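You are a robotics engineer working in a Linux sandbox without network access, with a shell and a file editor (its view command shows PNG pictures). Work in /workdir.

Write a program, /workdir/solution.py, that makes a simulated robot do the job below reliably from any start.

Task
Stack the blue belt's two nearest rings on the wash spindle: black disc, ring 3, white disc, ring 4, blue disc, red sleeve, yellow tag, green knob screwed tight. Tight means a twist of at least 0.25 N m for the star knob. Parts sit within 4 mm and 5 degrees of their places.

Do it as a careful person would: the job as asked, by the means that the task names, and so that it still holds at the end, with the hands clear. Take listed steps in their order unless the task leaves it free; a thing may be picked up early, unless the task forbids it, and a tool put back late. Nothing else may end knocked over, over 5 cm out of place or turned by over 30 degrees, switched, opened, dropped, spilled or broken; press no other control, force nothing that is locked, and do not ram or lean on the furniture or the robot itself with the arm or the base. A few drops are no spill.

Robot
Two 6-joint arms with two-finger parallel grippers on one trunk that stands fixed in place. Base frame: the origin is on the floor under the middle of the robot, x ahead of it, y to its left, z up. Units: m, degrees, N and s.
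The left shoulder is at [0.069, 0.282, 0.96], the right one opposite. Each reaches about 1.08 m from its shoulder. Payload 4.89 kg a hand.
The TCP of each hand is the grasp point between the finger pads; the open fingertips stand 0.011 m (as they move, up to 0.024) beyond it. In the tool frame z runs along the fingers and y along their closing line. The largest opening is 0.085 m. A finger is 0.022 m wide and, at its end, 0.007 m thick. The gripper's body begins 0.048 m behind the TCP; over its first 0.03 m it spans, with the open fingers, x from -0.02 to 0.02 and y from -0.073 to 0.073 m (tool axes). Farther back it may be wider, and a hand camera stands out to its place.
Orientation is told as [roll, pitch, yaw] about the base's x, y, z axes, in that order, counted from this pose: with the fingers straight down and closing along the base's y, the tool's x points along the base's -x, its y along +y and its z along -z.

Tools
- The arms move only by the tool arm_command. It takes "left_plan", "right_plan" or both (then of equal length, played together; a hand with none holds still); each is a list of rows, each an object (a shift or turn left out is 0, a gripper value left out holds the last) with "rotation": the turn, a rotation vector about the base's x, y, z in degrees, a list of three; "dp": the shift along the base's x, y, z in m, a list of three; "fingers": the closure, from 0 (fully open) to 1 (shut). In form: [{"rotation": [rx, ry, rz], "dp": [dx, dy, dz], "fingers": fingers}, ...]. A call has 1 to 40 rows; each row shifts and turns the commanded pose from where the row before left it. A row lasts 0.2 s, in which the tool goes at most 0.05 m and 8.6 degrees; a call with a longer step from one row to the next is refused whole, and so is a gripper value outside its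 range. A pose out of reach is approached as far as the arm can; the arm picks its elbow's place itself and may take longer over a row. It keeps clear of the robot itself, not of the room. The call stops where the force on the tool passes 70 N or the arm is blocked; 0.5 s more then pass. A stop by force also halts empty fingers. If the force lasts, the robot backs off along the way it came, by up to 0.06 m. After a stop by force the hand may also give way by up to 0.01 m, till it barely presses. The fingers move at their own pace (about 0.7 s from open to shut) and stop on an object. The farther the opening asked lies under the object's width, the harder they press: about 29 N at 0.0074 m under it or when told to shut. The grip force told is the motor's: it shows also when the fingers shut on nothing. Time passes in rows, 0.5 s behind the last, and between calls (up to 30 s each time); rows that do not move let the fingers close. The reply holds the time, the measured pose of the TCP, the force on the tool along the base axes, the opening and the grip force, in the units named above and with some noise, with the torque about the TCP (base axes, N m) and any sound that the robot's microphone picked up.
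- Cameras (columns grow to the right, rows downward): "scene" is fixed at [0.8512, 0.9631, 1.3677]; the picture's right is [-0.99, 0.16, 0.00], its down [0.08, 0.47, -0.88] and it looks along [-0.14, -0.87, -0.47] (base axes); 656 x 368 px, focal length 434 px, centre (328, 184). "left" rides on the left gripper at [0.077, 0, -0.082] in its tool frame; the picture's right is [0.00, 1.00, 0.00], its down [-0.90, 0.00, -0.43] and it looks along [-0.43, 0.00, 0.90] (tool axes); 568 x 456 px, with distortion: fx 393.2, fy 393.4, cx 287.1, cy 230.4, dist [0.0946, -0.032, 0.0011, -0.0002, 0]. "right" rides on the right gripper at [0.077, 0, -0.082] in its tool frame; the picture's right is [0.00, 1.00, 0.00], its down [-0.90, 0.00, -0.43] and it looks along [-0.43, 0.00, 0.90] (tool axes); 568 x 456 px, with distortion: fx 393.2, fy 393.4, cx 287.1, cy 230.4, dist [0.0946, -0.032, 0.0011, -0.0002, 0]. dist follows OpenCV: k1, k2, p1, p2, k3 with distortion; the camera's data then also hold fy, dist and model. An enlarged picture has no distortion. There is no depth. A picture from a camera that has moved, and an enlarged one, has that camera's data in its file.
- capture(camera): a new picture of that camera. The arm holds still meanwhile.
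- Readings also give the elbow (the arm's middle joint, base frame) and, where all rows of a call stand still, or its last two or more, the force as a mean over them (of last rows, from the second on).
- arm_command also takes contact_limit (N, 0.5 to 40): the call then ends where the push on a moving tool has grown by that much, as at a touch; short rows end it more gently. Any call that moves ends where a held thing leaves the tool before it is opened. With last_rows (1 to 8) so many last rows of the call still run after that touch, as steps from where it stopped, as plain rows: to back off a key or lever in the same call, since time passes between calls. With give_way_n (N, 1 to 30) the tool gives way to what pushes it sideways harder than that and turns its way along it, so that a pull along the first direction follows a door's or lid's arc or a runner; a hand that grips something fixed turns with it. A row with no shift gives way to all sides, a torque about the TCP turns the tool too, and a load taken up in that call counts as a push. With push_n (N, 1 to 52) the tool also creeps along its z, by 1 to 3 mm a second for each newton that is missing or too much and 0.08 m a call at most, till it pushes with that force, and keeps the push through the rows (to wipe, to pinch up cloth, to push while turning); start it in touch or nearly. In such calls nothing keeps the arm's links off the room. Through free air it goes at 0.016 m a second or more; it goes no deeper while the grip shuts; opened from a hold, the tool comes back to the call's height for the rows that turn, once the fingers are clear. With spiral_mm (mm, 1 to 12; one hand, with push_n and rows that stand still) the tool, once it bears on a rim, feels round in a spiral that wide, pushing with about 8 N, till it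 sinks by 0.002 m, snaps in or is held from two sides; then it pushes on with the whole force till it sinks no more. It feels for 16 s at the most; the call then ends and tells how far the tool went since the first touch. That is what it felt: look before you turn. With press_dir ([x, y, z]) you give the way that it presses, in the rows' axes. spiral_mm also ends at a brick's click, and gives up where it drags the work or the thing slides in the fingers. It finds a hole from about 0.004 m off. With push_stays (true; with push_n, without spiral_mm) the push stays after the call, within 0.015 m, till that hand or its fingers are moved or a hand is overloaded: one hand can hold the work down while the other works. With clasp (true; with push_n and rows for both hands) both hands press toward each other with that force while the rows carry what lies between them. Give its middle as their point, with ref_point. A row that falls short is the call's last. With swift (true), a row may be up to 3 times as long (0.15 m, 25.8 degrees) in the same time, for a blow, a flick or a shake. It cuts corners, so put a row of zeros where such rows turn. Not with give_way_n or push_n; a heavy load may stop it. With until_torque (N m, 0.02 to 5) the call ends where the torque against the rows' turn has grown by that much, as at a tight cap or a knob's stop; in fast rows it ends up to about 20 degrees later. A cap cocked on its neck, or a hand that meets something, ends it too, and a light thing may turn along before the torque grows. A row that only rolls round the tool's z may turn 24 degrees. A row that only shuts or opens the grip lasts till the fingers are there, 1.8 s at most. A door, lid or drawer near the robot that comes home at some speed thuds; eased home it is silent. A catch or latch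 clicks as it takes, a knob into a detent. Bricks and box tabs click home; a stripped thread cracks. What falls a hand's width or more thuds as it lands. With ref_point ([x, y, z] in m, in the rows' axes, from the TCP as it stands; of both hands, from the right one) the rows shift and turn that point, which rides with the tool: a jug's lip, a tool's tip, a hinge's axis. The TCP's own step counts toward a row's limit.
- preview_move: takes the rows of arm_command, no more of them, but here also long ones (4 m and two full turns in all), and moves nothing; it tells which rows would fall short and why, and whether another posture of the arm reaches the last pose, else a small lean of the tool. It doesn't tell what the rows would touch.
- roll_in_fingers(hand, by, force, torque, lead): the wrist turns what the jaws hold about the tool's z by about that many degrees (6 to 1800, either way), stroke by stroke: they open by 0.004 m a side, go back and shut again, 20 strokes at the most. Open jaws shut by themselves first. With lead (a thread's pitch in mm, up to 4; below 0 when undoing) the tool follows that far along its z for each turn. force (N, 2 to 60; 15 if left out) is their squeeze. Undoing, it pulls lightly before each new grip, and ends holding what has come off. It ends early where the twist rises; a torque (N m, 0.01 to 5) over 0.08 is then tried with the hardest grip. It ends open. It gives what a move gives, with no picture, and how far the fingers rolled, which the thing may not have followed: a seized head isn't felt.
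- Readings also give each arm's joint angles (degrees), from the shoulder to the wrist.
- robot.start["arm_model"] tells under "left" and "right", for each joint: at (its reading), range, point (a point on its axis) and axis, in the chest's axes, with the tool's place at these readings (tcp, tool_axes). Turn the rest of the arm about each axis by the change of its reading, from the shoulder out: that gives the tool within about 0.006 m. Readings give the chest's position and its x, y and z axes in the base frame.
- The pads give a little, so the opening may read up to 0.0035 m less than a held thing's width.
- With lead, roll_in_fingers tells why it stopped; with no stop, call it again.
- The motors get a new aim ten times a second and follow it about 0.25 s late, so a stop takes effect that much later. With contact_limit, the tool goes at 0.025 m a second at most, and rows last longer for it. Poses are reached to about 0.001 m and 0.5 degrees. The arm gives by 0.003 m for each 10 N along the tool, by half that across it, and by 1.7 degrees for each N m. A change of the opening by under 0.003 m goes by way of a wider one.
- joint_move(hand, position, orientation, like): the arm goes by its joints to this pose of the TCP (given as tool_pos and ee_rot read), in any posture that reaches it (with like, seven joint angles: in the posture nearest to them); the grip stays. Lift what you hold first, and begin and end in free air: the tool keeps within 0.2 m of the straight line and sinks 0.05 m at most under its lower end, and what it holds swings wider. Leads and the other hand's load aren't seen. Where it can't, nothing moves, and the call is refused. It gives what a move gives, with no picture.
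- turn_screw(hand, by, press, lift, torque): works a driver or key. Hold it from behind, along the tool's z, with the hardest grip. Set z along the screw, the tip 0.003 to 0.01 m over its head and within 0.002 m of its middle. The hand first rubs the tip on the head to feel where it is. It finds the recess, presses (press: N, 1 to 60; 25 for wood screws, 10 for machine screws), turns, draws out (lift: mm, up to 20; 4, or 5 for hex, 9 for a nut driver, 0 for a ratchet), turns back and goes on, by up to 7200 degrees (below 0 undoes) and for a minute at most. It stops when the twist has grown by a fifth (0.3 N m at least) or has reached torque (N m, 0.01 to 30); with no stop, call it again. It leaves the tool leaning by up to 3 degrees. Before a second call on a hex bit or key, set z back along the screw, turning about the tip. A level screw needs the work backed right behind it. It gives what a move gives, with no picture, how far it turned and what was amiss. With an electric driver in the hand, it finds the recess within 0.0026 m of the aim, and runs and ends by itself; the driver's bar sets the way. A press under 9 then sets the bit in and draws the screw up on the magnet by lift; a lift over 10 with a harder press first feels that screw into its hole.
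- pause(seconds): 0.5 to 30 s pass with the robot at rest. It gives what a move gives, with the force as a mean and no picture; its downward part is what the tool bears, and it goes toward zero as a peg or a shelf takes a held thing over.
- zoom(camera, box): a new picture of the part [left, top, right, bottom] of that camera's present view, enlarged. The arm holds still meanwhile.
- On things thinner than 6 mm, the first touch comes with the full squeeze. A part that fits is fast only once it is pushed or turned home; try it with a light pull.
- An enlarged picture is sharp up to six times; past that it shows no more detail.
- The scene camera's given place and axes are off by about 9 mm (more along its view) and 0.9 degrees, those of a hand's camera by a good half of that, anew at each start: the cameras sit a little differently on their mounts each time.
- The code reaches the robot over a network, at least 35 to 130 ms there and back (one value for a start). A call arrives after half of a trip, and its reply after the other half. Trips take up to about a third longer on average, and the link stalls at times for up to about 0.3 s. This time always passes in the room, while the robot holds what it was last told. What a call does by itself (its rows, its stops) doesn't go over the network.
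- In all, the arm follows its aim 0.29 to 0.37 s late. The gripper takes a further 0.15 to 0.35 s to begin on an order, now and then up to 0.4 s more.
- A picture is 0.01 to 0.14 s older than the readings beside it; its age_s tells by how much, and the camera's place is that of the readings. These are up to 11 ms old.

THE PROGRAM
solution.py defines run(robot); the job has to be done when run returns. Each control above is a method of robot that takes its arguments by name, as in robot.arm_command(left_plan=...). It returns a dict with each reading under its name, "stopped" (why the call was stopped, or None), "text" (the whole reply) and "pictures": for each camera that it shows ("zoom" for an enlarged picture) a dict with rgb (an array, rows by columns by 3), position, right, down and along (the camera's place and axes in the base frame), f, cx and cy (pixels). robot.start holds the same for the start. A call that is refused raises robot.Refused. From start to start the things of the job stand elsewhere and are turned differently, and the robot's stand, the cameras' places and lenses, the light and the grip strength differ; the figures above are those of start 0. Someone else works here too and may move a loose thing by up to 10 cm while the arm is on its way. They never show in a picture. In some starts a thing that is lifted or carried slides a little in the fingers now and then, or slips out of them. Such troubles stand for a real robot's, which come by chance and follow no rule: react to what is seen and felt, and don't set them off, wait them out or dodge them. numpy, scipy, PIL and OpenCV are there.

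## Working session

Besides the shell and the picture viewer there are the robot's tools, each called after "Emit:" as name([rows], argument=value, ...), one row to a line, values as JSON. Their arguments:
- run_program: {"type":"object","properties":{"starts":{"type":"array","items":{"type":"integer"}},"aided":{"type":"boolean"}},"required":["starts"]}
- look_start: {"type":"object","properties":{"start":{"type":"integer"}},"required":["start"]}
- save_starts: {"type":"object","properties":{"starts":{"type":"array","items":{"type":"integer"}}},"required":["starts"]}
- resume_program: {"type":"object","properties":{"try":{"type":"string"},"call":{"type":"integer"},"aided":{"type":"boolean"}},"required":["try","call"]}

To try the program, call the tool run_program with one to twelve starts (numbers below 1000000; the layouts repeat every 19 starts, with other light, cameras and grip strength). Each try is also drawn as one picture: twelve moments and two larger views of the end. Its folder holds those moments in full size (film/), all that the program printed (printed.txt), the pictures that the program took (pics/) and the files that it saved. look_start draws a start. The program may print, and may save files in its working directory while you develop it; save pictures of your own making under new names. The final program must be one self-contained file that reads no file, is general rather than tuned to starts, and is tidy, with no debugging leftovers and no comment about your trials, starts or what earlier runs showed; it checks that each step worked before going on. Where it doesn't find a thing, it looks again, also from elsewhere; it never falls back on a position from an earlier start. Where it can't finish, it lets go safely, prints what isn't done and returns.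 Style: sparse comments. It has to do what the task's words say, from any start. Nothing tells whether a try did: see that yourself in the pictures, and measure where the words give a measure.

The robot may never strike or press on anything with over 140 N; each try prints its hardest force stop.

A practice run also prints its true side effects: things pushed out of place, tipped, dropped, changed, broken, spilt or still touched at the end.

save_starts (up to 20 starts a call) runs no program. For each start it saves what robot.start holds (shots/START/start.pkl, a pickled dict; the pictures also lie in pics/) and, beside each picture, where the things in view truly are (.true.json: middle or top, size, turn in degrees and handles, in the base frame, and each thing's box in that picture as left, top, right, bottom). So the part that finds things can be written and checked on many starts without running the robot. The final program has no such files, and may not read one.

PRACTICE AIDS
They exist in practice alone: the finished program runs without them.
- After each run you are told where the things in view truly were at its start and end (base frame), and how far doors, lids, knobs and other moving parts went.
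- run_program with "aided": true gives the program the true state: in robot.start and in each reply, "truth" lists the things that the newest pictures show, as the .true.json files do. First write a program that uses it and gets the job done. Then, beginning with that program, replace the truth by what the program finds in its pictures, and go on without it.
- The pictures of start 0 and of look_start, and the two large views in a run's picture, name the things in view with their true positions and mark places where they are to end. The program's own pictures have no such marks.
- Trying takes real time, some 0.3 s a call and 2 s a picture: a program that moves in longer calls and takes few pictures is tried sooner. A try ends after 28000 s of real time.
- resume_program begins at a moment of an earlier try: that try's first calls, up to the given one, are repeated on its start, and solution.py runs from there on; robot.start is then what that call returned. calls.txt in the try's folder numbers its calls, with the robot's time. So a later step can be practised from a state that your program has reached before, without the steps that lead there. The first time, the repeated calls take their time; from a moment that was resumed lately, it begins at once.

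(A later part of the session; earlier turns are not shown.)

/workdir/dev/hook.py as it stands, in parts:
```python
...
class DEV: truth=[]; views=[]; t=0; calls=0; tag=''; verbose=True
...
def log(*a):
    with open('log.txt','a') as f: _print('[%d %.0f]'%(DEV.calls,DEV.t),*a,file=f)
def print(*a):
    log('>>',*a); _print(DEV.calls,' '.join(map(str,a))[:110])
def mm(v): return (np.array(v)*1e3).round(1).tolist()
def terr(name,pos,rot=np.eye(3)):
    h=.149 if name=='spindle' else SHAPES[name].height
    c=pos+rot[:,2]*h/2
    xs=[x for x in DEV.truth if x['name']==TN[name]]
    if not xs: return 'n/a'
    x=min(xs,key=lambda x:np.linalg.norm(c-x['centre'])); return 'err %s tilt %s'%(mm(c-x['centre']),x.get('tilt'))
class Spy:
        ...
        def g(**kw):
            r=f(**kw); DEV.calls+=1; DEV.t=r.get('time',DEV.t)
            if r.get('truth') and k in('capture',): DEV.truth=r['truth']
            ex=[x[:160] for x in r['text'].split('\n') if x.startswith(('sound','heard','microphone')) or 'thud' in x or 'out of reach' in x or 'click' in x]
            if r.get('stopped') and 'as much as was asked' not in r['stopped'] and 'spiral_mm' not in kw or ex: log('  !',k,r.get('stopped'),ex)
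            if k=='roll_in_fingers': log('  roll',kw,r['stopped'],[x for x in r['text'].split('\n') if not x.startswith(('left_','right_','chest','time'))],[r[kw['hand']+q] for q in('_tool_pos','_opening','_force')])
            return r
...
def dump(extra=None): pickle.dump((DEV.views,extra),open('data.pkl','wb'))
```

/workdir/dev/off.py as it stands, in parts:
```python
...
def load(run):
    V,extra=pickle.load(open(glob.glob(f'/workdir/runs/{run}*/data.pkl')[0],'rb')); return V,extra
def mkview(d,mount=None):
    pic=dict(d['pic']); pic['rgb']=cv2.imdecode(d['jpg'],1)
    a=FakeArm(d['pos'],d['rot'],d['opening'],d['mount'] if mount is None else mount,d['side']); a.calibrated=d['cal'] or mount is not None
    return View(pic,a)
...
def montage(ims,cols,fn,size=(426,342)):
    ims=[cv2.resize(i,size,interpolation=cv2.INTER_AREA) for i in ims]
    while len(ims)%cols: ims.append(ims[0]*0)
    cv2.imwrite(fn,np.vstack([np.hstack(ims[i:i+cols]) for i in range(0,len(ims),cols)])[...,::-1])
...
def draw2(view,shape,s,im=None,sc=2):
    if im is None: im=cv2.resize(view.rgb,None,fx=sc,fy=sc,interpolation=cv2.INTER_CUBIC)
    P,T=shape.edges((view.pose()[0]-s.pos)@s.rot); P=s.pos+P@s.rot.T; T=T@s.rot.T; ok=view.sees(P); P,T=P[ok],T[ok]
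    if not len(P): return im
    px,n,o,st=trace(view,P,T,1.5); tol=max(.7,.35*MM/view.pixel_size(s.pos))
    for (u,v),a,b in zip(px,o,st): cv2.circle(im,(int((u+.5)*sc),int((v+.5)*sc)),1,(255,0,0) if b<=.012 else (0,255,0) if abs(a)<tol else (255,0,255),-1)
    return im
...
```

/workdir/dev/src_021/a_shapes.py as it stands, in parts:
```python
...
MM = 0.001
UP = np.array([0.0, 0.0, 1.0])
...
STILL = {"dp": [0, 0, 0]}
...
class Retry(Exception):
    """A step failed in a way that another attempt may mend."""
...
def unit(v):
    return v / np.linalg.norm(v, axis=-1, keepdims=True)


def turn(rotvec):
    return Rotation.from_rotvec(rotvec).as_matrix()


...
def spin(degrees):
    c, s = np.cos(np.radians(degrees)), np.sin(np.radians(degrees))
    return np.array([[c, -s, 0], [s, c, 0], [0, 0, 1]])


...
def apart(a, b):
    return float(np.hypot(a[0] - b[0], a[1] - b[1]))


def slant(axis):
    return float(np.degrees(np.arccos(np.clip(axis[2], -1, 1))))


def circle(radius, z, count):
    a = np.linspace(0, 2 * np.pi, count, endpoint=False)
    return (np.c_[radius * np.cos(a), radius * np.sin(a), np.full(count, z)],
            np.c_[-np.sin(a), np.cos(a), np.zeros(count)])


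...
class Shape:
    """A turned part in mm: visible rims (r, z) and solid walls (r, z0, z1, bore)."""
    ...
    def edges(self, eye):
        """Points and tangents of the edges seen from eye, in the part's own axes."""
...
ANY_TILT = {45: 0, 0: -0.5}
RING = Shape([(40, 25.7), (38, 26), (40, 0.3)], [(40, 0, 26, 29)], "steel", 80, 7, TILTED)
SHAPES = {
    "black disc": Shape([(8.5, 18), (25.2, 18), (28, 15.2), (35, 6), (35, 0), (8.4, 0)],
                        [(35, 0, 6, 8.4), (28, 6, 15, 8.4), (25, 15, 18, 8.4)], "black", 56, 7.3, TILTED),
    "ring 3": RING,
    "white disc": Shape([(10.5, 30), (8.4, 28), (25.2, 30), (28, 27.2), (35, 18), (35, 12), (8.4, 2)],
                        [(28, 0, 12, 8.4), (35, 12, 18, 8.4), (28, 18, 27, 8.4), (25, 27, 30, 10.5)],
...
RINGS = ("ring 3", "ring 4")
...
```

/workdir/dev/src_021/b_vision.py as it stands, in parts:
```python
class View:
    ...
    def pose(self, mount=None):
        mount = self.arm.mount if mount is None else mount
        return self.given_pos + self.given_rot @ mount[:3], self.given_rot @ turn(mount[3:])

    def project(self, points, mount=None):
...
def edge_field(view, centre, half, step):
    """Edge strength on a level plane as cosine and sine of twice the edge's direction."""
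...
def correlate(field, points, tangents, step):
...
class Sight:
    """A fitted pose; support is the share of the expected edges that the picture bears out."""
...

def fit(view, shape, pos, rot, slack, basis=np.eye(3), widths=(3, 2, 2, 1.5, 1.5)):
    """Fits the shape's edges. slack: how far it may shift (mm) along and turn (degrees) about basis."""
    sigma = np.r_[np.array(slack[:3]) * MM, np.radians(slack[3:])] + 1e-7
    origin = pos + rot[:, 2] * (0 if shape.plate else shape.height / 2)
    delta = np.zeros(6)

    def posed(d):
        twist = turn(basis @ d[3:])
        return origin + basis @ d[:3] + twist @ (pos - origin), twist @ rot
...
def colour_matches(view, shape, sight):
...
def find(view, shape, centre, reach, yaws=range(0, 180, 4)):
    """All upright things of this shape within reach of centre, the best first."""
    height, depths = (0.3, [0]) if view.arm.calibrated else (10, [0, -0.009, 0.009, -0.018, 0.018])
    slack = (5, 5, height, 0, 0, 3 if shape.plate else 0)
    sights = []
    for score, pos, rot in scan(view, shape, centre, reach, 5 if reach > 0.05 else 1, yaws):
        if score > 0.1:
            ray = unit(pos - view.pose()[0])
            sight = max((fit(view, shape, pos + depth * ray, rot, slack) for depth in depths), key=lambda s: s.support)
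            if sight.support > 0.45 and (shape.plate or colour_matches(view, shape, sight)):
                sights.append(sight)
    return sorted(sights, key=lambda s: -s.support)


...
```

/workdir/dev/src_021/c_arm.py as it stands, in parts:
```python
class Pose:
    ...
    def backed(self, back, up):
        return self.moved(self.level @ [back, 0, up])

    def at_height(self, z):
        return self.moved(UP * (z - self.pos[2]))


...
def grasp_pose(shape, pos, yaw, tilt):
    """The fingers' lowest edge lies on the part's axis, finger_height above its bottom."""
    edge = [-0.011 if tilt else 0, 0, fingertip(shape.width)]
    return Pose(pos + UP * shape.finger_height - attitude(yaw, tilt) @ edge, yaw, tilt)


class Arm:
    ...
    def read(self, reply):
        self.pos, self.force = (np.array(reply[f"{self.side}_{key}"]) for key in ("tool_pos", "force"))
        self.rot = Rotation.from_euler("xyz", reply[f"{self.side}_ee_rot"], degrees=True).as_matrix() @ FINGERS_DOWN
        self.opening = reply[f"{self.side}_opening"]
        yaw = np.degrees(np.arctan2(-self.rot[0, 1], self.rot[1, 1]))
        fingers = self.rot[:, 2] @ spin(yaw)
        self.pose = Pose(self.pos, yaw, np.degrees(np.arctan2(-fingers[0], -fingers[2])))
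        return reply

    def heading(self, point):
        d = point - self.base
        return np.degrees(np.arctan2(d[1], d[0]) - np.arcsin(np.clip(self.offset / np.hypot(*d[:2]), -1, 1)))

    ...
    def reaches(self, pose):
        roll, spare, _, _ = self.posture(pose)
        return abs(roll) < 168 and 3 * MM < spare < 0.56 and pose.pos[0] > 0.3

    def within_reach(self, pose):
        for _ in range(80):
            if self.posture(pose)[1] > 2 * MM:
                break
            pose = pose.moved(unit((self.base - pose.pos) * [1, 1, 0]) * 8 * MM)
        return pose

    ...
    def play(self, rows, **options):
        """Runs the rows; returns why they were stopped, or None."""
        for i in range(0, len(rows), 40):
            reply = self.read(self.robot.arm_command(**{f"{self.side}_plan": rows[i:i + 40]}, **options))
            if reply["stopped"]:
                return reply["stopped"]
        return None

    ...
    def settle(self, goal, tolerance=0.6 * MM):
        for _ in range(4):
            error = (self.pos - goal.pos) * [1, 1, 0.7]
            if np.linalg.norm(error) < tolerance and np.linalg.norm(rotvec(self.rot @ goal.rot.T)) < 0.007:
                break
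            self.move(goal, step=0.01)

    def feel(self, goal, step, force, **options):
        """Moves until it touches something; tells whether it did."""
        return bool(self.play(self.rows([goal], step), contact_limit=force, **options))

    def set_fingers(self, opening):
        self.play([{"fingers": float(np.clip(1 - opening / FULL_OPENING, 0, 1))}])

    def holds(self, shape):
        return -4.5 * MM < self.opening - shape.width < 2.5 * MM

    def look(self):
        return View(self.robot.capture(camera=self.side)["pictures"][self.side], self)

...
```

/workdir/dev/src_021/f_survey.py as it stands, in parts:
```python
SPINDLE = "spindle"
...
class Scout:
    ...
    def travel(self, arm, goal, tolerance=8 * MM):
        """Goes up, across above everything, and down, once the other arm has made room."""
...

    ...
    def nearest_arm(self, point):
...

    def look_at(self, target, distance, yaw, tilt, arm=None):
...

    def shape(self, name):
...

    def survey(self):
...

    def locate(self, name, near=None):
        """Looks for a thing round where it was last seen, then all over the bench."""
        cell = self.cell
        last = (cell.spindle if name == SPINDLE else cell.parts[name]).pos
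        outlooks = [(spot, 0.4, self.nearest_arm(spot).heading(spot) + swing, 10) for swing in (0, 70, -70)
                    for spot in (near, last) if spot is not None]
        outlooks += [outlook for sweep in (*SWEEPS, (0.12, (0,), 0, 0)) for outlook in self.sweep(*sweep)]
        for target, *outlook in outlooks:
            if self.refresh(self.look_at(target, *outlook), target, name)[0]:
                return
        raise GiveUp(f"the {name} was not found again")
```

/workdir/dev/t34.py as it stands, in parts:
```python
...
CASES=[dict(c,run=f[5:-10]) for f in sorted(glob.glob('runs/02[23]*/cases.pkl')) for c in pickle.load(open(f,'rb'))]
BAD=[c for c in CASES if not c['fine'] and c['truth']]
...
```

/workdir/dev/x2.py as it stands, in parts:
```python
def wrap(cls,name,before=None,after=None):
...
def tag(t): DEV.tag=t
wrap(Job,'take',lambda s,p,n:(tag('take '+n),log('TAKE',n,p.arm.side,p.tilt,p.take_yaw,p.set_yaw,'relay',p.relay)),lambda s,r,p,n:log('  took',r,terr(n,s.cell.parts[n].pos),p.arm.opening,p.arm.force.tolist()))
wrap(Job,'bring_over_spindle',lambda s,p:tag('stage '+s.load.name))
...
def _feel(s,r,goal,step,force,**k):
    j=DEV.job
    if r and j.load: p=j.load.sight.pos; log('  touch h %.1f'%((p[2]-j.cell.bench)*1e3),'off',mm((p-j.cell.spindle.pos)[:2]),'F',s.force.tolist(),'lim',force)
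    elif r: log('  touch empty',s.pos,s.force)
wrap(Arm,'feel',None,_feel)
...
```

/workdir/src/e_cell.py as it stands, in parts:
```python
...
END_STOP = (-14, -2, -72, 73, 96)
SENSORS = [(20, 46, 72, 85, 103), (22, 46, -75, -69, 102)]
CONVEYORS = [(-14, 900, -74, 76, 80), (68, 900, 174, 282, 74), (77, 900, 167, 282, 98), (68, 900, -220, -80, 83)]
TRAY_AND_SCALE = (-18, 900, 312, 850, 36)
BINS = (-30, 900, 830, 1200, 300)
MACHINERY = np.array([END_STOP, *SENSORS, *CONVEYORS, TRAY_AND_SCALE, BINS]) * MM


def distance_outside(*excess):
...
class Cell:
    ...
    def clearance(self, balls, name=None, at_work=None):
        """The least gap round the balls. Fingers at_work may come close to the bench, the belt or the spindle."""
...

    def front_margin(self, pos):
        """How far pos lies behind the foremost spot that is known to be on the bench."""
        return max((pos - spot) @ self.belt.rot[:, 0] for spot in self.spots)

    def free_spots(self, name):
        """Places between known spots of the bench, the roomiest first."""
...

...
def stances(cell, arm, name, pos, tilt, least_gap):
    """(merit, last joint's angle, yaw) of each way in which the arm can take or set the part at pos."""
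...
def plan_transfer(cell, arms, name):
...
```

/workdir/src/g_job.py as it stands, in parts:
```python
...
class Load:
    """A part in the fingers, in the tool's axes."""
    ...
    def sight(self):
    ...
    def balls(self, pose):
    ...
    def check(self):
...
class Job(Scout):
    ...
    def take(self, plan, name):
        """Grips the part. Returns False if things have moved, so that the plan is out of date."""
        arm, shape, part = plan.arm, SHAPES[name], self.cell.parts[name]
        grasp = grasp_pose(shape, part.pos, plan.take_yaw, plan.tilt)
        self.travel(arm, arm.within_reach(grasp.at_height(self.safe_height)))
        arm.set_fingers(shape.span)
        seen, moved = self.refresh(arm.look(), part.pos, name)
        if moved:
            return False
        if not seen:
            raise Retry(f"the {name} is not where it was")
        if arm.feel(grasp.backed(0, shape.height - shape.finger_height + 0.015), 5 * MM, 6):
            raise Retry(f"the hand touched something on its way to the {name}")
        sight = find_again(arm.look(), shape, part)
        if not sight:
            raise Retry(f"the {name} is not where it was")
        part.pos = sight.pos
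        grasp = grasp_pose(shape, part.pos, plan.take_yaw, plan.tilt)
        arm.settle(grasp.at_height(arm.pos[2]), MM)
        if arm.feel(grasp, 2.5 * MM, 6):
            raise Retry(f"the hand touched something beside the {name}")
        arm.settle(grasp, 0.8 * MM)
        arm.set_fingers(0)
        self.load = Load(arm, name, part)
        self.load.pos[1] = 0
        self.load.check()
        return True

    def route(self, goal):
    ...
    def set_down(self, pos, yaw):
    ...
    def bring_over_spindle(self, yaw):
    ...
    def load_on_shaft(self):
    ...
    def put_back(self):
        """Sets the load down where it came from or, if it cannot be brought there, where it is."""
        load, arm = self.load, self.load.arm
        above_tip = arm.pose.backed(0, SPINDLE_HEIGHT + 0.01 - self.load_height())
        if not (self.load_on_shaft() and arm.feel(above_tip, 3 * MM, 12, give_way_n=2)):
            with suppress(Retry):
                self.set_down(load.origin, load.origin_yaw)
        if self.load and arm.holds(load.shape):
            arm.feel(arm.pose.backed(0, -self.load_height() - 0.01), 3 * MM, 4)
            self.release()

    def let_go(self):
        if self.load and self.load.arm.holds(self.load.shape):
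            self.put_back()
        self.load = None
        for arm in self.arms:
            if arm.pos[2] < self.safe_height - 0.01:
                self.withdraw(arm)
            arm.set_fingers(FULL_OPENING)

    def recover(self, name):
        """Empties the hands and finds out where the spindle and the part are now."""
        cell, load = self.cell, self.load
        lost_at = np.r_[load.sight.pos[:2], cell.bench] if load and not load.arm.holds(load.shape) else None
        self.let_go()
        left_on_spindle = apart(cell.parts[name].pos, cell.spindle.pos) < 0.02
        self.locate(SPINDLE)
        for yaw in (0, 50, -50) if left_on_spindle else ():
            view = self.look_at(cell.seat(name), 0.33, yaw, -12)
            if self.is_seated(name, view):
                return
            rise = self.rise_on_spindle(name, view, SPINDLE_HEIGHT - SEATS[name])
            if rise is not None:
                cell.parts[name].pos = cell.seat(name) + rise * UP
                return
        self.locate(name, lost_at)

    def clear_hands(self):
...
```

View /tmp/m.png

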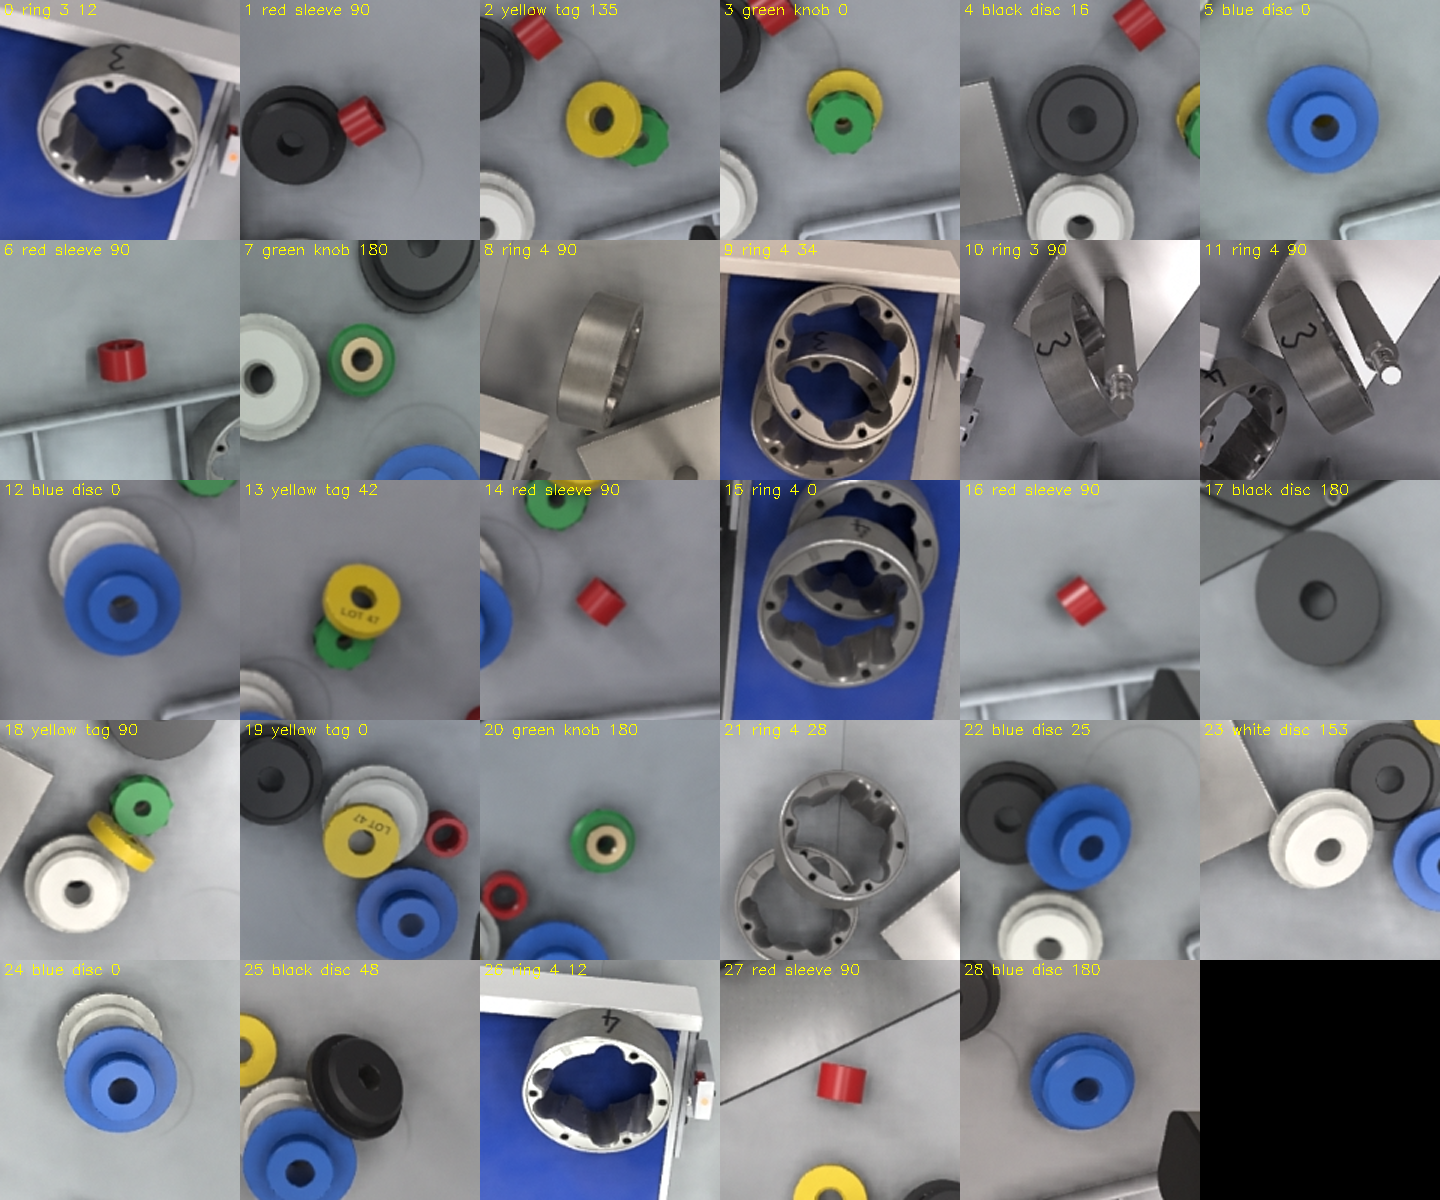

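```bash
cd /workdir; cat > dev/t35.py <<'P'
__name__='x'; exec(open('dev/t34.py').read())
LEANS = [np.eye(3)] + [spin(way) @ turn([0, np.radians(tilt), 0]) for tilt in (14, 28, 45, 90)
                       for way in range(0, 360, 30 if tilt < 90 else 15)]
def fit_askew(view, shape, pos, rot):
    return max((fit(view, shape, pos + depth * unit(pos - view.pose()[0]), rot, (20, 20, 20, 8, 8, 8), widths=(4, 3, 3, 2, 2, 1.5, 1.5))
                for depth in (0, -0.015, 0.015)), key=lambda s: s.support)
def find_askew(view, shape, centre):
    eye, step, guesses = view.pose()[0], 1.4 * MM, []
    for dx, dy in product((-0.11, 0, 0.11), repeat=2):
        middle = centre + [dx, dy, 0.025]
        field, x, y = edge_field(view, middle, 0.07 + shape.radius, step)
        inside = np.maximum(abs(x - middle[0]), abs(y - middle[1])) < 0.06
        for rot in LEANS:
            pos = middle - rot[:, 2] * shape.height / 2
            points, tangents = shape.edges((eye - pos) @ rot)
            rays = [pos + p @ rot.T - eye for p in (points, points + 1e-4 * tangents)]
            a, b = (eye + ray * (middle[2] - eye[2]) / ray[:, 2:] - middle for ray in rays)
            score = correlate(field, a, unit(b - a + 1e-12), step) * inside
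            best = np.unravel_index(score.argmax(), score.shape)
            guesses.append((score[best], pos + [x[best], y[best], middle[2]] - middle, rot))
    guesses = [g for g in sorted(guesses, key=lambda g: -g[0]) if colour_matches(view, shape, Sight(*g[1:]))][:10]
    return sorted((fit_askew(view, shape, pos, rot) for _, pos, rot in guesses), key=lambda s: -s.support)
def job(i):
    c=(BAD+[c for c in CASES if c['fine']])[i]; sh=SHAPES[c['name']]; tc=np.array(c['truth']['centre']); out=[]; ims=[]
    for d in c['views'][:3]:
        v=mkview(d); t0=time.time()
        S=[s for z in ((.8,.88) if sh is RING else (.8,)) for s in find_askew(v,sh,np.r_[c['at'][:2],z])]; t0=time.time()-t0
        S.sort(key=lambda s:-s.support)
        U=[s for z in ((.8,.88) if sh is RING else (.8,)) for s in find(v,sh,np.r_[c['at'][:2],z],.22) if apart(s.pos,tc)<.04]
        cen=lambda s:s.pos+s.rot[:,2]*sh.height/2
        if sh is RING: S=[s for s in S if apart(cen(s),tc)<.05]
        out.append('%.2f t%3.0f e%4.1f up %.2f'%(S[0].support,slant(S[0].rot[:,2]),np.linalg.norm(cen(S[0])-tc)*1e3,max([0]+[u.support for u in U])) if S else 'none'.ljust(23))
        u,w=v.project(tc); u,w=int(np.clip(u,80,488)),int(np.clip(w,80,376))
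        im=draw2(v,sh,S[0]) if S else cv2.resize(v.rgb,None,fx=2,fy=2); ims.append(im[2*w-160:2*w+160,2*u-160:2*u+160])
    return '%2d %-10s %3s | '%(i,c['name'],c['truth'].get('tilt'))+' | '.join(out)+' %.1fs'%t0,ims[0]
import multiprocessing as mp, types
cv2.setNumThreads(1)
R=[job(i) for i in range(len(BAD))]
for r in R: print(r[0])
montage([r[1] for r in R],6,'/tmp/m.png',(240,240))
P
nproc; time python3 dev/t35.py
```

```text
2
 0 ring 3      12 | 0.68 t 12 e 0.5 up 0.00 | 0.80 t 11 e 1.2 up 0.00 | 0.77 t 11 e 1.0 up 0.00 5.4s
 1 red sleeve  90 | 0.55 t 19 e27.5 up 0.00 | 0.81 t 89 e12.1 up 0.00 | 0.76 t 91 e 9.3 up 0.00 1.6s
 2 yellow tag 135 | 0.82 t 38 e 5.5 up 0.48 | 0.90 t 26 e 1.7 up 0.00 | 0.83 t 42 e 8.8 up 0.00 1.9s
 3 green knob   0 | 0.83 t  2 e 3.4 up 0.57 | 0.93 t  1 e 2.0 up 0.70 | 0.86 t  2 e 5.6 up 0.56 2.2s
 4 black disc  16 | 0.87 t 16 e 1.3 up 0.45 | 0.85 t 16 e 0.6 up 0.48 | 0.58 t 90 e165.3 up 0.00 2.6s
 5 blue disc    0 | 0.93 t  0 e 1.4 up 0.52 | 0.88 t  1 e 5.2 up 0.68 | 0.98 t  1 e 1.4 up 0.53 2.6s
 6 red sleeve  90 | 0.76 t 90 e12.9 up 0.00 | 0.80 t 90 e 6.7 up 0.00 | 0.76 t 91 e15.2 up 0.00 2.3s
 7 green knob 180 | 0.73 t  4 e 5.9 up 0.00 | 0.61 t  7 e 4.5 up 0.00 | 0.71 t  9 e 2.1 up 0.00 2.0s
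 8 ring 4      90 | none                    | 0.51 t 91 e76.7 up 0.00 | 0.77 t 90 e 6.9 up 0.00 4.8s
 9 ring 4      34 | 0.76 t 29 e 6.0 up 0.00 | 0.54 t 16 e13.3 up 0.00 | 0.73 t 20 e11.3 up 0.49 5.1s
10 ring 3      90 | 0.57 t 90 e39.9 up 0.00 | 0.48 t 89 e51.3 up 0.00 | none                    5.2s
11 ring 4      90 | 0.72 t 87 e52.0 up 0.00 | 0.58 t 91 e10.8 up 0.00 | none                    4.6s
12 blue disc    0 | 0.78 t  1 e 2.5 up 0.00 | 0.87 t  1 e 2.8 up 0.00 | 0.93 t  1 e 2.1 up 0.00 2.3s
13 yellow tag  42 | 0.85 t 42 e 0.6 up 0.00 | 0.79 t 41 e 8.9 up 0.00 | 0.82 t 42 e 1.0 up 0.00 1.9s
14 red sleeve  90 | 0.72 t 91 e21.6 up 0.00 | 0.82 t 89 e11.3 up 0.00 | 0.52 t 93 e 9.8 up 0.00 1.7s
15 ring 4       0 | 0.66 t  1 e35.2 up 0.61 | 0.54 t  7 e 1.2 up 0.56 | 0.68 t  1 e34.0 up 0.67 4.8s
16 red sleeve  90 | 0.72 t 90 e17.7 up 0.00 | 0.71 t 91 e20.2 up 0.00 | 0.66 t 97 e27.4 up 0.00 2.0s
17 black disc 180 | 0.64 t 93 e107.0 up 0.00 | 0.51 t 90 e115.5 up 0.00 | 0.63 t 90 e171.5 up 0.00 2.5s
18 yellow tag  90 | 0.82 t 89 e 5.9 up 0.00 | 0.76 t 90 e13.6 up 0.00 | 0.84 t 90 e 6.8 up 0.00 1.8s
19 yellow tag   0 | 0.91 t  2 e 3.3 up 0.00 | 0.86 t  3 e 6.6 up 0.00 | 0.92 t 12 e 1.9 up 0.00 2.1s
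20 green knob 180 | 0.80 t  5 e 1.7 up 0.00 | 0.65 t 18 e 8.5 up 0.00 | 0.73 t  2 e 4.7 up 0.69 1.9s
21 ring 4      28 | 0.66 t  6 e18.6 up 0.45 | 0.70 t 27 e 3.0 up 0.00 | 0.60 t 26 e 2.2 up 0.00 4.9s
22 blue disc   25 | 0.70 t 27 e 1.8 up 0.00 | 0.61 t 25 e 5.3 up 0.00 | 0.91 t 26 e 1.8 up 0.00 2.4s
23 white disc 153 | 0.68 t 27 e 0.8 up 0.00 | 0.69 t 26 e 1.6 up 0.00 | 0.68 t 27 e 1.4 up 0.00 2.4s
24 blue disc    0 | 0.92 t  0 e 2.4 up 0.47 | 0.90 t  0 e 3.3 up 0.00 | 0.86 t  0 e 2.0 up 0.00 2.8s
25 black disc  48 | 0.77 t 48 e 5.5 up 0.00 | 0.78 t 48 e 6.7 up 0.00 | 0.76 t 48 e 4.4 up 0.00 2.3s
26 ring 4      12 | 0.73 t 12 e 1.3 up 0.00 | 0.89 t 12 e 2.0 up 0.00 | 0.85 t 11 e 0.8 up 0.00 5.0s
27 red sleeve  90 | 0.94 t 91 e 3.2 up 0.00 | 0.71 t 90 e12.7 up 0.00 | 0.62 t 95 e 2.3 up 0.00 1.9s
28 blue disc  180 | 0.57 t  4 e 1.9 up 0.50 | 0.52 t  4 e 1.3 up 0.46 | 0.75 t  1 e 1.0 up 0.70 2.4s
real	4m37.472s
user	4m36.424s
sys	0m1.148s
```

```bash
cd /workdir; cp -r src dev/src_023; python3 - <<'P'
import re
def sub(f,a,b):
    s=open(f).read(); assert s.count(a)==1,(f,a,s.count(a)); open(f,'w').write(s.replace(a,b))
# fix 1
sub('src/c_arm.py','''        self.opening = reply[f"{self.side}_opening"]
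''','''        self.opening, self.squeeze = reply[f"{self.side}_opening"], reply[f"{self.side}_finger_force"]
''')
sub('src/c_arm.py','''        self.pos, self.force = (np.array(reply[f"{self.side}_{key}"]) for key in ("tool_pos", "force"))
''','''        self.pos = np.array(reply[f"{self.side}_tool_pos"])
''')
sub('src/c_arm.py','''    def look(self):''','''    def grips_anything(self):
        self.play([STILL] * 4)
        return self.opening > 5 * MM and self.squeeze > 3

    def look(self):''')
sub('src/g_job.py','''        if not (self.load_on_shaft() and arm.feel(above_tip, 3 * MM, 12, give_way_n=2)):
            with suppress(Retry):
                self.set_down(load.origin, load.origin_yaw)
        if self.load and arm.holds(load.shape):
''','''        if arm.holds(load.shape) and not (self.load_on_shaft() and arm.feel(above_tip, 3 * MM, 12, give_way_n=2)):
            with suppress(Retry):
                self.set_down(load.origin, load.origin_yaw)
        if self.load and arm.grips_anything():
''')
sub('src/g_job.py','''        if self.load and self.load.arm.holds(self.load.shape):
            self.put_back()
''','''        if self.load:
            self.put_back()
''')
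open('src/b_vision.py','a').write('''

def leaning_sights(view, shape, centre):
    """The best matches in one view for a shape at any lean near centre; their distance is uncertain."""
    eye, step, guesses = view.pose()[0], 1.4 * MM, []
    field, x, y = edge_field(view, centre, 0.08 + shape.radius, step)
    inside = np.maximum(abs(x - centre[0]), abs(y - centre[1])) < 0.065
    for rot in LEANS:
        pos = centre - rot[:, 2] * shape.height / 2
        points, tangents = shape.edges((eye - pos) @ rot)
        rays = [pos + p @ rot.T - eye for p in (points, points + 1e-4 * tangents)]
        here, ahead = (eye + ray * (centre[2] - eye[2]) / ray[:, 2:] - centre for ray in rays)
        score = correlate(field, here, unit(ahead - here + 1e-12), step) * inside
        best = np.unravel_index(score.argmax(), score.shape)
        guesses.append(Sight(pos + [x[best], y[best], centre[2]] - centre, rot, score[best]))
    guesses = [guess for guess in ranked(guesses)[:30] if colour_matches(view, shape, guess)][:5]
    return ranked(fit(view, shape, guess.pos + depth * unit(guess.pos - eye), guess.rot, (20, 20, 20, 8, 8, 8),
                      widths=(4, 3, 3, 2, 2, 1.5, 1.5)) for guess in guesses for depth in (0, -0.015, 0.015))[:4]


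def find_in_space(views, shape, centre):
    """Poses of a shape at any lean and height near centre on which the views agree."""
    matches = [(view.pose()[0], sight) for view in views for sight in leaning_sights(view, shape, centre)
               if sight.support > 0.45]
    half, sights = np.array([0, 0, shape.height / 2]), []
    for pair in combinations(matches, 2):
        (eye, first), (other_eye, second) = pair
        if apart(eye, other_eye) < 0.05 or abs(first.rot[:, 2] @ second.rot[:, 2]) < 0.95:
            continue
        across = [np.eye(3) - np.outer(ray, ray) for ray in (unit(s.pos + s.rot @ half - e) for e, s in pair)]
        middle = np.linalg.solve(sum(across), across[0] @ eye + across[1] @ other_eye)
        rot = ranked([first, second])[0].rot
        fits = [fit(view, shape, middle - rot @ half, rot, (0.1, 0.1, 0.1, 1, 1, 1), widths=(2, 1.5)) for view in views]
        sights.append(Sight(middle - rot @ half, rot, np.mean([sight.support for sight in fits])))
    return sights
''')
sub('src/b_vision.py','''def fit(view,''','''def ranked(sights):
    return sorted(sights, key=lambda sight: -sight.support)


def fit(view,''')
sub('src/b_vision.py','''    return sorted(sights, key=lambda s: -s.support)''','''    return ranked(sights)''')
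sub('src/a_shapes.py','''def circle(''','''def leaning(way, degrees):
    return spin(way) @ turn([0, np.radians(degrees), 0])


def circle(''')
sub('src/a_shapes.py','''RING = Shape(''','''LEANS = [np.eye(3), *(leaning(way, lean) for lean in (14, 28, 45, 90) for way in range(0, 360, 30 if lean < 90 else 15))]
RING = Shape(''')
P
grep -n "\.force\b" src/*.py; cat > dev/t36.py <<'P'
__name__='x'; exec(open('dev/t34.py').read())
ALL=BAD+[c for c in CASES if c['fine']]
def job(i):
    c=ALL[i]; sh=SHAPES[c['name']]; tc=np.array(c['truth']['centre']); V=[mkview(d) for d in c['views'][:3]]; t0=time.time()
    S=ranked(s for z in ((.8,.88) if sh is RING else (.8,)) for d in product((-.11,0,.11),repeat=2) for s in find_in_space(V,sh,np.r_[c['at'][:2]+d,z+.025]))
    cen=lambda s:s.pos+s.rot[:,2]*sh.height/2; K=[]
    for s in S:
        if all(np.linalg.norm(cen(s)-cen(k))>.02 for k in K): K.append(s)
    return '%2d %-10s %3s %d| '%(i,c['name'],c['truth'].get('tilt'),len(V))+' | '.join('%.2f t%3.0f z%3.0f e%5.1f'%(s.support,slant(s.rot[:,2]),(cen(s)[2]-sh.height/2-.8)*1e3,np.linalg.norm(cen(s)-tc)*1e3) for s in K[:3] if s.support>.4)+' %.0fs'%(time.time()-t0)
cv2.setNumThreads(1)
for i in range(int(sys.argv[1]),len(ALL),2): print(job(i),flush=True)
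P
(OMP_NUM_THREADS=1 python3 dev/t36.py 0 > /tmp/a0 & OMP_NUM_THREADS=1 python3 dev/t36.py 1 > /tmp/a1; wait); sort -n /tmp/a0 /tmp/a1
```

```text
 0 ring 3      12 3| 0.77 t 10 z 87 e  1.5 21s
 1 red sleeve  90 3| 0.73 t 89 z  3 e  0.6 5s
 2 yellow tag 135 3| 0.68 t 42 z 15 e  2.0 6s
 3 green knob   0 3| 0.87 t  1 z 11 e  1.4 5s
 4 black disc  16 3| 0.81 t 16 z  8 e  1.4 11s
 5 blue disc    0 3| 0.91 t  0 z  9 e  1.5 7s
 6 red sleeve  90 3| 0.63 t 90 z  2 e  1.3 6s
 7 green knob 180 3| 0.57 t  4 z -1 e  1.1 5s
 8 ring 4      90 3| 0.42 t 90 z 22 e  4.9 27s
 9 ring 4      34 3| 0.63 t 29 z 98 e  0.9 22s
10 ring 3      90 3|  22s
11 ring 4      90 3| 0.44 t 87 z-33 e 86.0 | 0.42 t 90 z 13 e113.3 | 0.41 t 91 z -6 e 97.7 25s
12 blue disc    0 3| 0.85 t  0 z 30 e  0.7 8s
13 yellow tag  42 3| 0.82 t 42 z 14 e  0.5 6s
14 red sleeve  90 3| 0.52 t 90 z  3 e  0.2 7s
15 ring 4       0 3| 0.62 t  1 z 79 e 35.2 | 0.49 t  5 z106 e  1.3 22s
16 red sleeve  90 3| 0.61 t 88 z  0 e  3.1 6s
17 black disc 180 3|  10s
18 yellow tag  90 3| 0.78 t 90 z 17 e  0.8 6s
19 yellow tag   0 3| 0.87 t  2 z 29 e  1.4 7s
20 green knob 180 3| 0.65 t  6 z  1 e  1.5 5s
21 ring 4      28 3| 0.72 t 27 z 15 e  1.7 | 0.41 t 12 z 10 e 51.8 22s
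22 blue disc   25 3| 0.75 t 25 z  9 e  1.6 7s
23 white disc 153 3| 0.67 t 26 z 10 e  1.3 11s
24 blue disc    0 3| 0.89 t  0 z 29 e  1.8 9s
25 black disc  48 3| 0.72 t 48 z 22 e  0.7 11s
26 ring 4      12 3| 0.84 t 12 z 87 e  0.8 | 0.69 t  4 z -5 e175.7 22s
27 red sleeve  90 3| 0.77 t 91 z  3 e  1.0 5s
28 blue disc  180 3| 0.59 t  4 z -1 e  0.9 8s
29 black disc   0 3|  9s
30 yellow tag   0 3|  6s
31 black disc   0 3|  9s
32 black disc   0 1|  3s
33 black disc   0 1|  3s
34 blue disc    0 1|  2s
35 black disc   0 1|  3s
36 black disc   0 1|  4s
37 yellow tag   0 1|  2s
38 green knob   0 1|  2s
39 black disc   0 1|  4s
40 black disc   0 1|  3s
41 black disc   0 1|  4s
42 red sleeve   0 1|  2s
43 black disc   0 1|  3s
44 ring 3       0 1|  7s
45 green knob   0 1|  2s
46 black disc   0 1|  4s
47 red sleeve 180 1|  2s
```

```bash
cd /workdir; python3 - <<'P'
def sub(f,a,b):
    s=open(f).read(); assert s.count(a)==1,(f,a,s.count(a)); open(f,'w').write(s.replace(a,b))
sub('src/e_cell.py','''    def front_margin(''','''    def lies_flat(self, sight):
        rise = min(abs(sight.pos[2] - level) for level in (self.bench, self.belt.pos[2]))
        return slant(sight.rot[:, 2]) < LEVEL_SLANT and rise < 7.5 * MM

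    def front_margin(''')
sub('src/e_cell.py','''MACHINERY = np.array([END_STOP, *SENSORS, *CONVEYORS, TRAY_AND_SCALE, BINS]) * MM
''','''MACHINERY = np.array([END_STOP, *SENSORS, *CONVEYORS, TRAY_AND_SCALE, BINS]) * MM
LEVEL_SLANT = 8
''')
open('src/e_cell.py','a').write('''

def plan_righting(cell, arms, name, sight):
    """A grip across the part's lean from which it can be set down level: arm, pose, free spot and yaw there."""
    shape, axis, grips = SHAPES[name], sight.rot[:, 2], []
    way, lean = np.degrees(np.arctan2(axis[1], axis[0])), slant(axis)
    approaches = [(way, lean), (way + 180, -lean)] if lean > LEVEL_SLANT else product(range(0, 360, 10), [0])
    for (yaw, lean), arm, tilt in product(approaches, arms, (0, 15, 30, 45, 60)):
        offset = grasp_pose(shape, 1.5 * MM * UP, 0, tilt).pos
        grasp = Pose(sight.pos + leaning(yaw, lean) @ offset, yaw, tilt + lean)
        if -36 < grasp.tilt < 65 and arm.reaches(grasp) and arm.reaches(grasp.backed(0, 0.05)):
            grips.append((cell.clearance(arm.balls(grasp, shape.span), name), arm, grasp, tilt))
    for (gap, arm, grasp, tilt), spot in product(sorted(grips, key=lambda grip: -grip[0]), cell.free_spots(name)[:8]):
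        if gap > -3 * MM and (sets := stances(cell, arm, name, spot, tilt, 2 * MM)):
            return arm, grasp, spot, max(sets)[2]
    return None
''')
open('src/f_survey.py','a').write('''
    def find_askew(self, name, near):
        """The part's pose if it leans or lies on something close to near, or None."""
        cell, sights = self.cell, []
        views = [self.look_at(near, 0.4, self.nearest_arm(near).heading(near) + swing, 10) for swing in (-70, 0, 70)]
        levels = (cell.bench, cell.belt.pos[2]) if name in RINGS else (cell.bench,)
        for dx, dy, level in product((-0.11, 0, 0.11), (-0.11, 0, 0.11), levels):
            sights += find_in_space(views, SHAPES[name], np.array([near[0] + dx, near[1] + dy, level + 0.025]))
        for sight in ranked(sights):
            best_here = ranked(other for other in sights if np.linalg.norm(other.pos - sight.pos) < 0.02)[0]
            if sight.support > 0.5 and not cell.lies_flat(best_here) and apart(sight.pos, cell.spindle.pos) > 0.02:
                return best_here
        return None
''')
sub('src/g_job.py','''        grasp = grasp_pose(shape, part.pos, plan.take_yaw, plan.tilt)
        arm.settle(grasp.at_height(arm.pos[2]), MM)
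''','''        self.grip(arm, name, part, grasp_pose(shape, part.pos, plan.take_yaw, plan.tilt))
        return True

    def grip(self, arm, name, sight, grasp):
        arm.settle(grasp.at_height(arm.pos[2]), MM)
''')
sub('src/g_job.py','''        self.load = Load(arm, name, part)
        self.load.pos[1] = 0
        self.load.check()
        return True
''','''        self.load = Load(arm, name, sight)
        self.load.pos[1] = 0
        self.load.check()
''')
sub('src/g_job.py','''        lost_at = np.r_[load.sight.pos[:2], cell.bench] if load and not load.arm.holds(load.shape) else None
        self.let_go()
        left_on_spindle = apart(cell.parts[name].pos, cell.spindle.pos) < 0.02
        self.locate(SPINDLE)
''','''        lost_at = load.sight.pos if load and not load.arm.holds(load.shape) else None
        self.let_go()
        near = np.r_[(cell.parts[name].pos if lost_at is None else lost_at)[:2], cell.bench]
        left_on_spindle = apart(near, cell.spindle.pos) < 0.04
        self.locate(SPINDLE)
''')
sub('src/g_job.py','''        self.locate(name, lost_at)
''','''        if sight := self.find_askew(name, near):
            near = self.lay_flat(name, sight)
        self.locate(name, near)

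    def lay_flat(self, name, sight):
        """Sets a part that lies askew down on a free spot, if a hand can get at it. Returns where it is then."""
        part = self.cell.parts[name]
        part.pos = np.r_[sight.pos[:2], self.cell.bench]
        if plan := plan_righting(self.cell, self.arms, name, sight):
            arm, grasp, spot, yaw = plan
            self.approach(arm, name, grasp)
            self.go_down(arm, name, grasp.backed(0, 0.05))
            self.grip(arm, name, sight, grasp)
            self.set_down(spot, yaw)
        return part.pos
''')
sub('src/g_job.py','''        self.travel(arm, arm.within_reach(grasp.at_height(self.safe_height)))
        arm.set_fingers(shape.span)
        seen,''','''        self.approach(arm, name, grasp)
        seen,''')
sub('src/g_job.py','''        if arm.feel(grasp.backed(0, shape.height - shape.finger_height + 0.015), 5 * MM, 6):
            raise Retry(f"the hand touched something on its way to the {name}")
''','''        self.go_down(arm, name, grasp.backed(0, shape.height - shape.finger_height + 0.015), 5 * MM)
''')
sub('src/g_job.py','''            self.go_down(arm, name, grasp.backed(0, 0.05))''','''            self.go_down(arm, name, grasp.backed(0, 0.05), 5 * MM)''')
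sub('src/g_job.py','''        if arm.feel(grasp, 2.5 * MM, 6):
            raise Retry(f"the hand touched something beside the {name}")
''','''        self.go_down(arm, name, grasp, 2.5 * MM)
''')
sub('src/g_job.py','''    def grip(self,''','''    def approach(self, arm, name, grasp):
        self.travel(arm, arm.within_reach(grasp.at_height(self.safe_height)))
        arm.set_fingers(SHAPES[name].span)

    def go_down(self, arm, name, goal, step):
        if arm.feel(goal, step, 6):
            raise Retry(f"the hand touched something on its way to the {name}")

    def grip(self,''')
P
sed -i 's/,p.arm.force.tolist())/)/; s/,'"'"'F'"'"',s.force.tolist()//; s/s.pos,s.force)/s.pos)/' dev/x2.py; grep -n force dev/x2.py | cut -c1-160
cat >> dev/x2.py <<'P'
wrap(Scout,'find_askew',lambda s,n,p:tag('askew '+n),lambda s,r,n,p:log('  askew',n,r and ('%.2f'%r.support,'slant %.0f'%slant(r.rot[:,2]),mm(r.pos),terr(n,r.pos,r.rot))))
_pr=plan_righting
def plan_righting(c,a,n,s):
    r=_pr(c,a,n,s); log('  RIGHTING',n,r and (r[0].side,round(r[1].yaw),round(r[1].tilt),mm(r[2]),r[3])); return r
P
cat > dev/x5.py <<'P'

# ---- drop test with the real recovery
_play=Arm.play
DEV.drop=None
def play(s,rows,**k):
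    j=DEV.job
    if DEV.drop is not None and j.load and not k and len(rows)>6:
        n=min(DEV.drop,len(rows)-3); DEV.drop=None
        rows=[dict(r) for r in rows[:n+2]]
        rows[max(n-3,0)]['fingers']=float(np.clip(1-(j.load.shape.width+.005)/.085,0,1))
        _play(s,rows); p=j.load.sight.pos
        log('DROP',j.load.name,'row',n,'h %.0f'%((p[2]-.8)*1e3),'moved',mm((p-j.load.origin)[:2]))
        _play(s,[STILL]*3+[{'fingers':1}])
        return 'dropped on purpose'
    return _play(s,rows,**k)
Arm.play=play
def _run(robot):
    job=Job(robot); job.survey(); rng=np.random.default_rng(int(abs(job.arms[0].mount[0])*1e7)); cell=job.cell; cases=[]
    names=['red sleeve','ring 4','yellow tag','red sleeve','black disc','ring 3','blue disc','white disc']
    for name in names*4:
        if name not in cell.parts or DEV.t>1150: continue
        DEV.views=[]
        try:
            plan=plan_transfer(cell,job.arms,name)
            if not job.take(plan,name): continue
            DEV.drop=int(rng.integers(7,15)); job.bring_over_spindle(plan.set_yaw)
        except (Retry,GiveUp) as e: log('trouble',name,e)
        DEV.drop=None; ok=False; DEV.views=[]
        for _ in range(3):
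            try: job.recover(name); ok=True; break
            except Retry as e: log('retry',name,e)
            except GiveUp as e: log('giveup',name,e); break
        t=terr(name,cell.parts[name].pos) if name in cell.parts else 'stacked'
        log('RESULT',name,ok,t)
        if not ok: cases.append(dict(name=name,views=[v for v in DEV.views if 'askew' in v['tag']][:3])); del cell.parts[name]; pickle.dump(cases,open('cases.pkl','wb'))
    DEV.views=[]; job.clear_hands()
P
sed -i 's/def locate(self, name, near=None):/def locate(self, name, near=None):/' src/f_survey.py; dev/build.sh dev/hook.py dev/x2.py dev/x5.py; sed -n '/def recover/,/def clear_hands/p' src/g_job.py
```

```text
26:def _feel(s,r,goal,step,force,**k):
28:    if r and j.load: p=j.load.sight.pos; log('  touch h %.1f'%((p[2]-j.cell.bench)*1e3),'off',mm((p-j.cell.spindle.pos)[:2]),'lim',force)
    def recover(self, name):
        """Empties the hands and finds out where the spindle and the part are now."""
        cell, load = self.cell, self.load
        lost_at = load.sight.pos if load and not load.arm.holds(load.shape) else None
        self.let_go()
        near = np.r_[(cell.parts[name].pos if lost_at is None else lost_at)[:2], cell.bench]
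        left_on_spindle = apart(near, cell.spindle.pos) < 0.04
        self.locate(SPINDLE)
        for yaw in (0, 50, -50) if left_on_spindle else ():
            view = self.look_at(cell.seat(name), 0.33, yaw, -12)
            if self.is_seated(name, view):
                return
            rise = self.rise_on_spindle(name, view, SPINDLE_HEIGHT - SEATS[name])
            if rise is not None:
                cell.parts[name].pos = cell.seat(name) + rise * UP
                return
        if sight := self.find_askew(name, near):
            near = self.lay_flat(name, sight)
        self.locate(name, near)

    def lay_flat(self, name, sight):
        """Sets a part that lies askew down on a free spot, if a hand can get at it. Returns where it is then."""
        part = self.cell.parts[name]
        part.pos = np.r_[sight.pos[:2], self.cell.bench]
        if plan := plan_righting(self.cell, self.arms, name, sight):
            arm, grasp, spot, yaw = plan
            self.approach(arm, name, grasp)
            self.go_down(arm, name, grasp.backed(0, 0.05), 5 * MM)
            self.grip(arm, name, sight, grasp)
            self.set_down(spot, yaw)
        return part.pos

    def clear_hands(self):
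```

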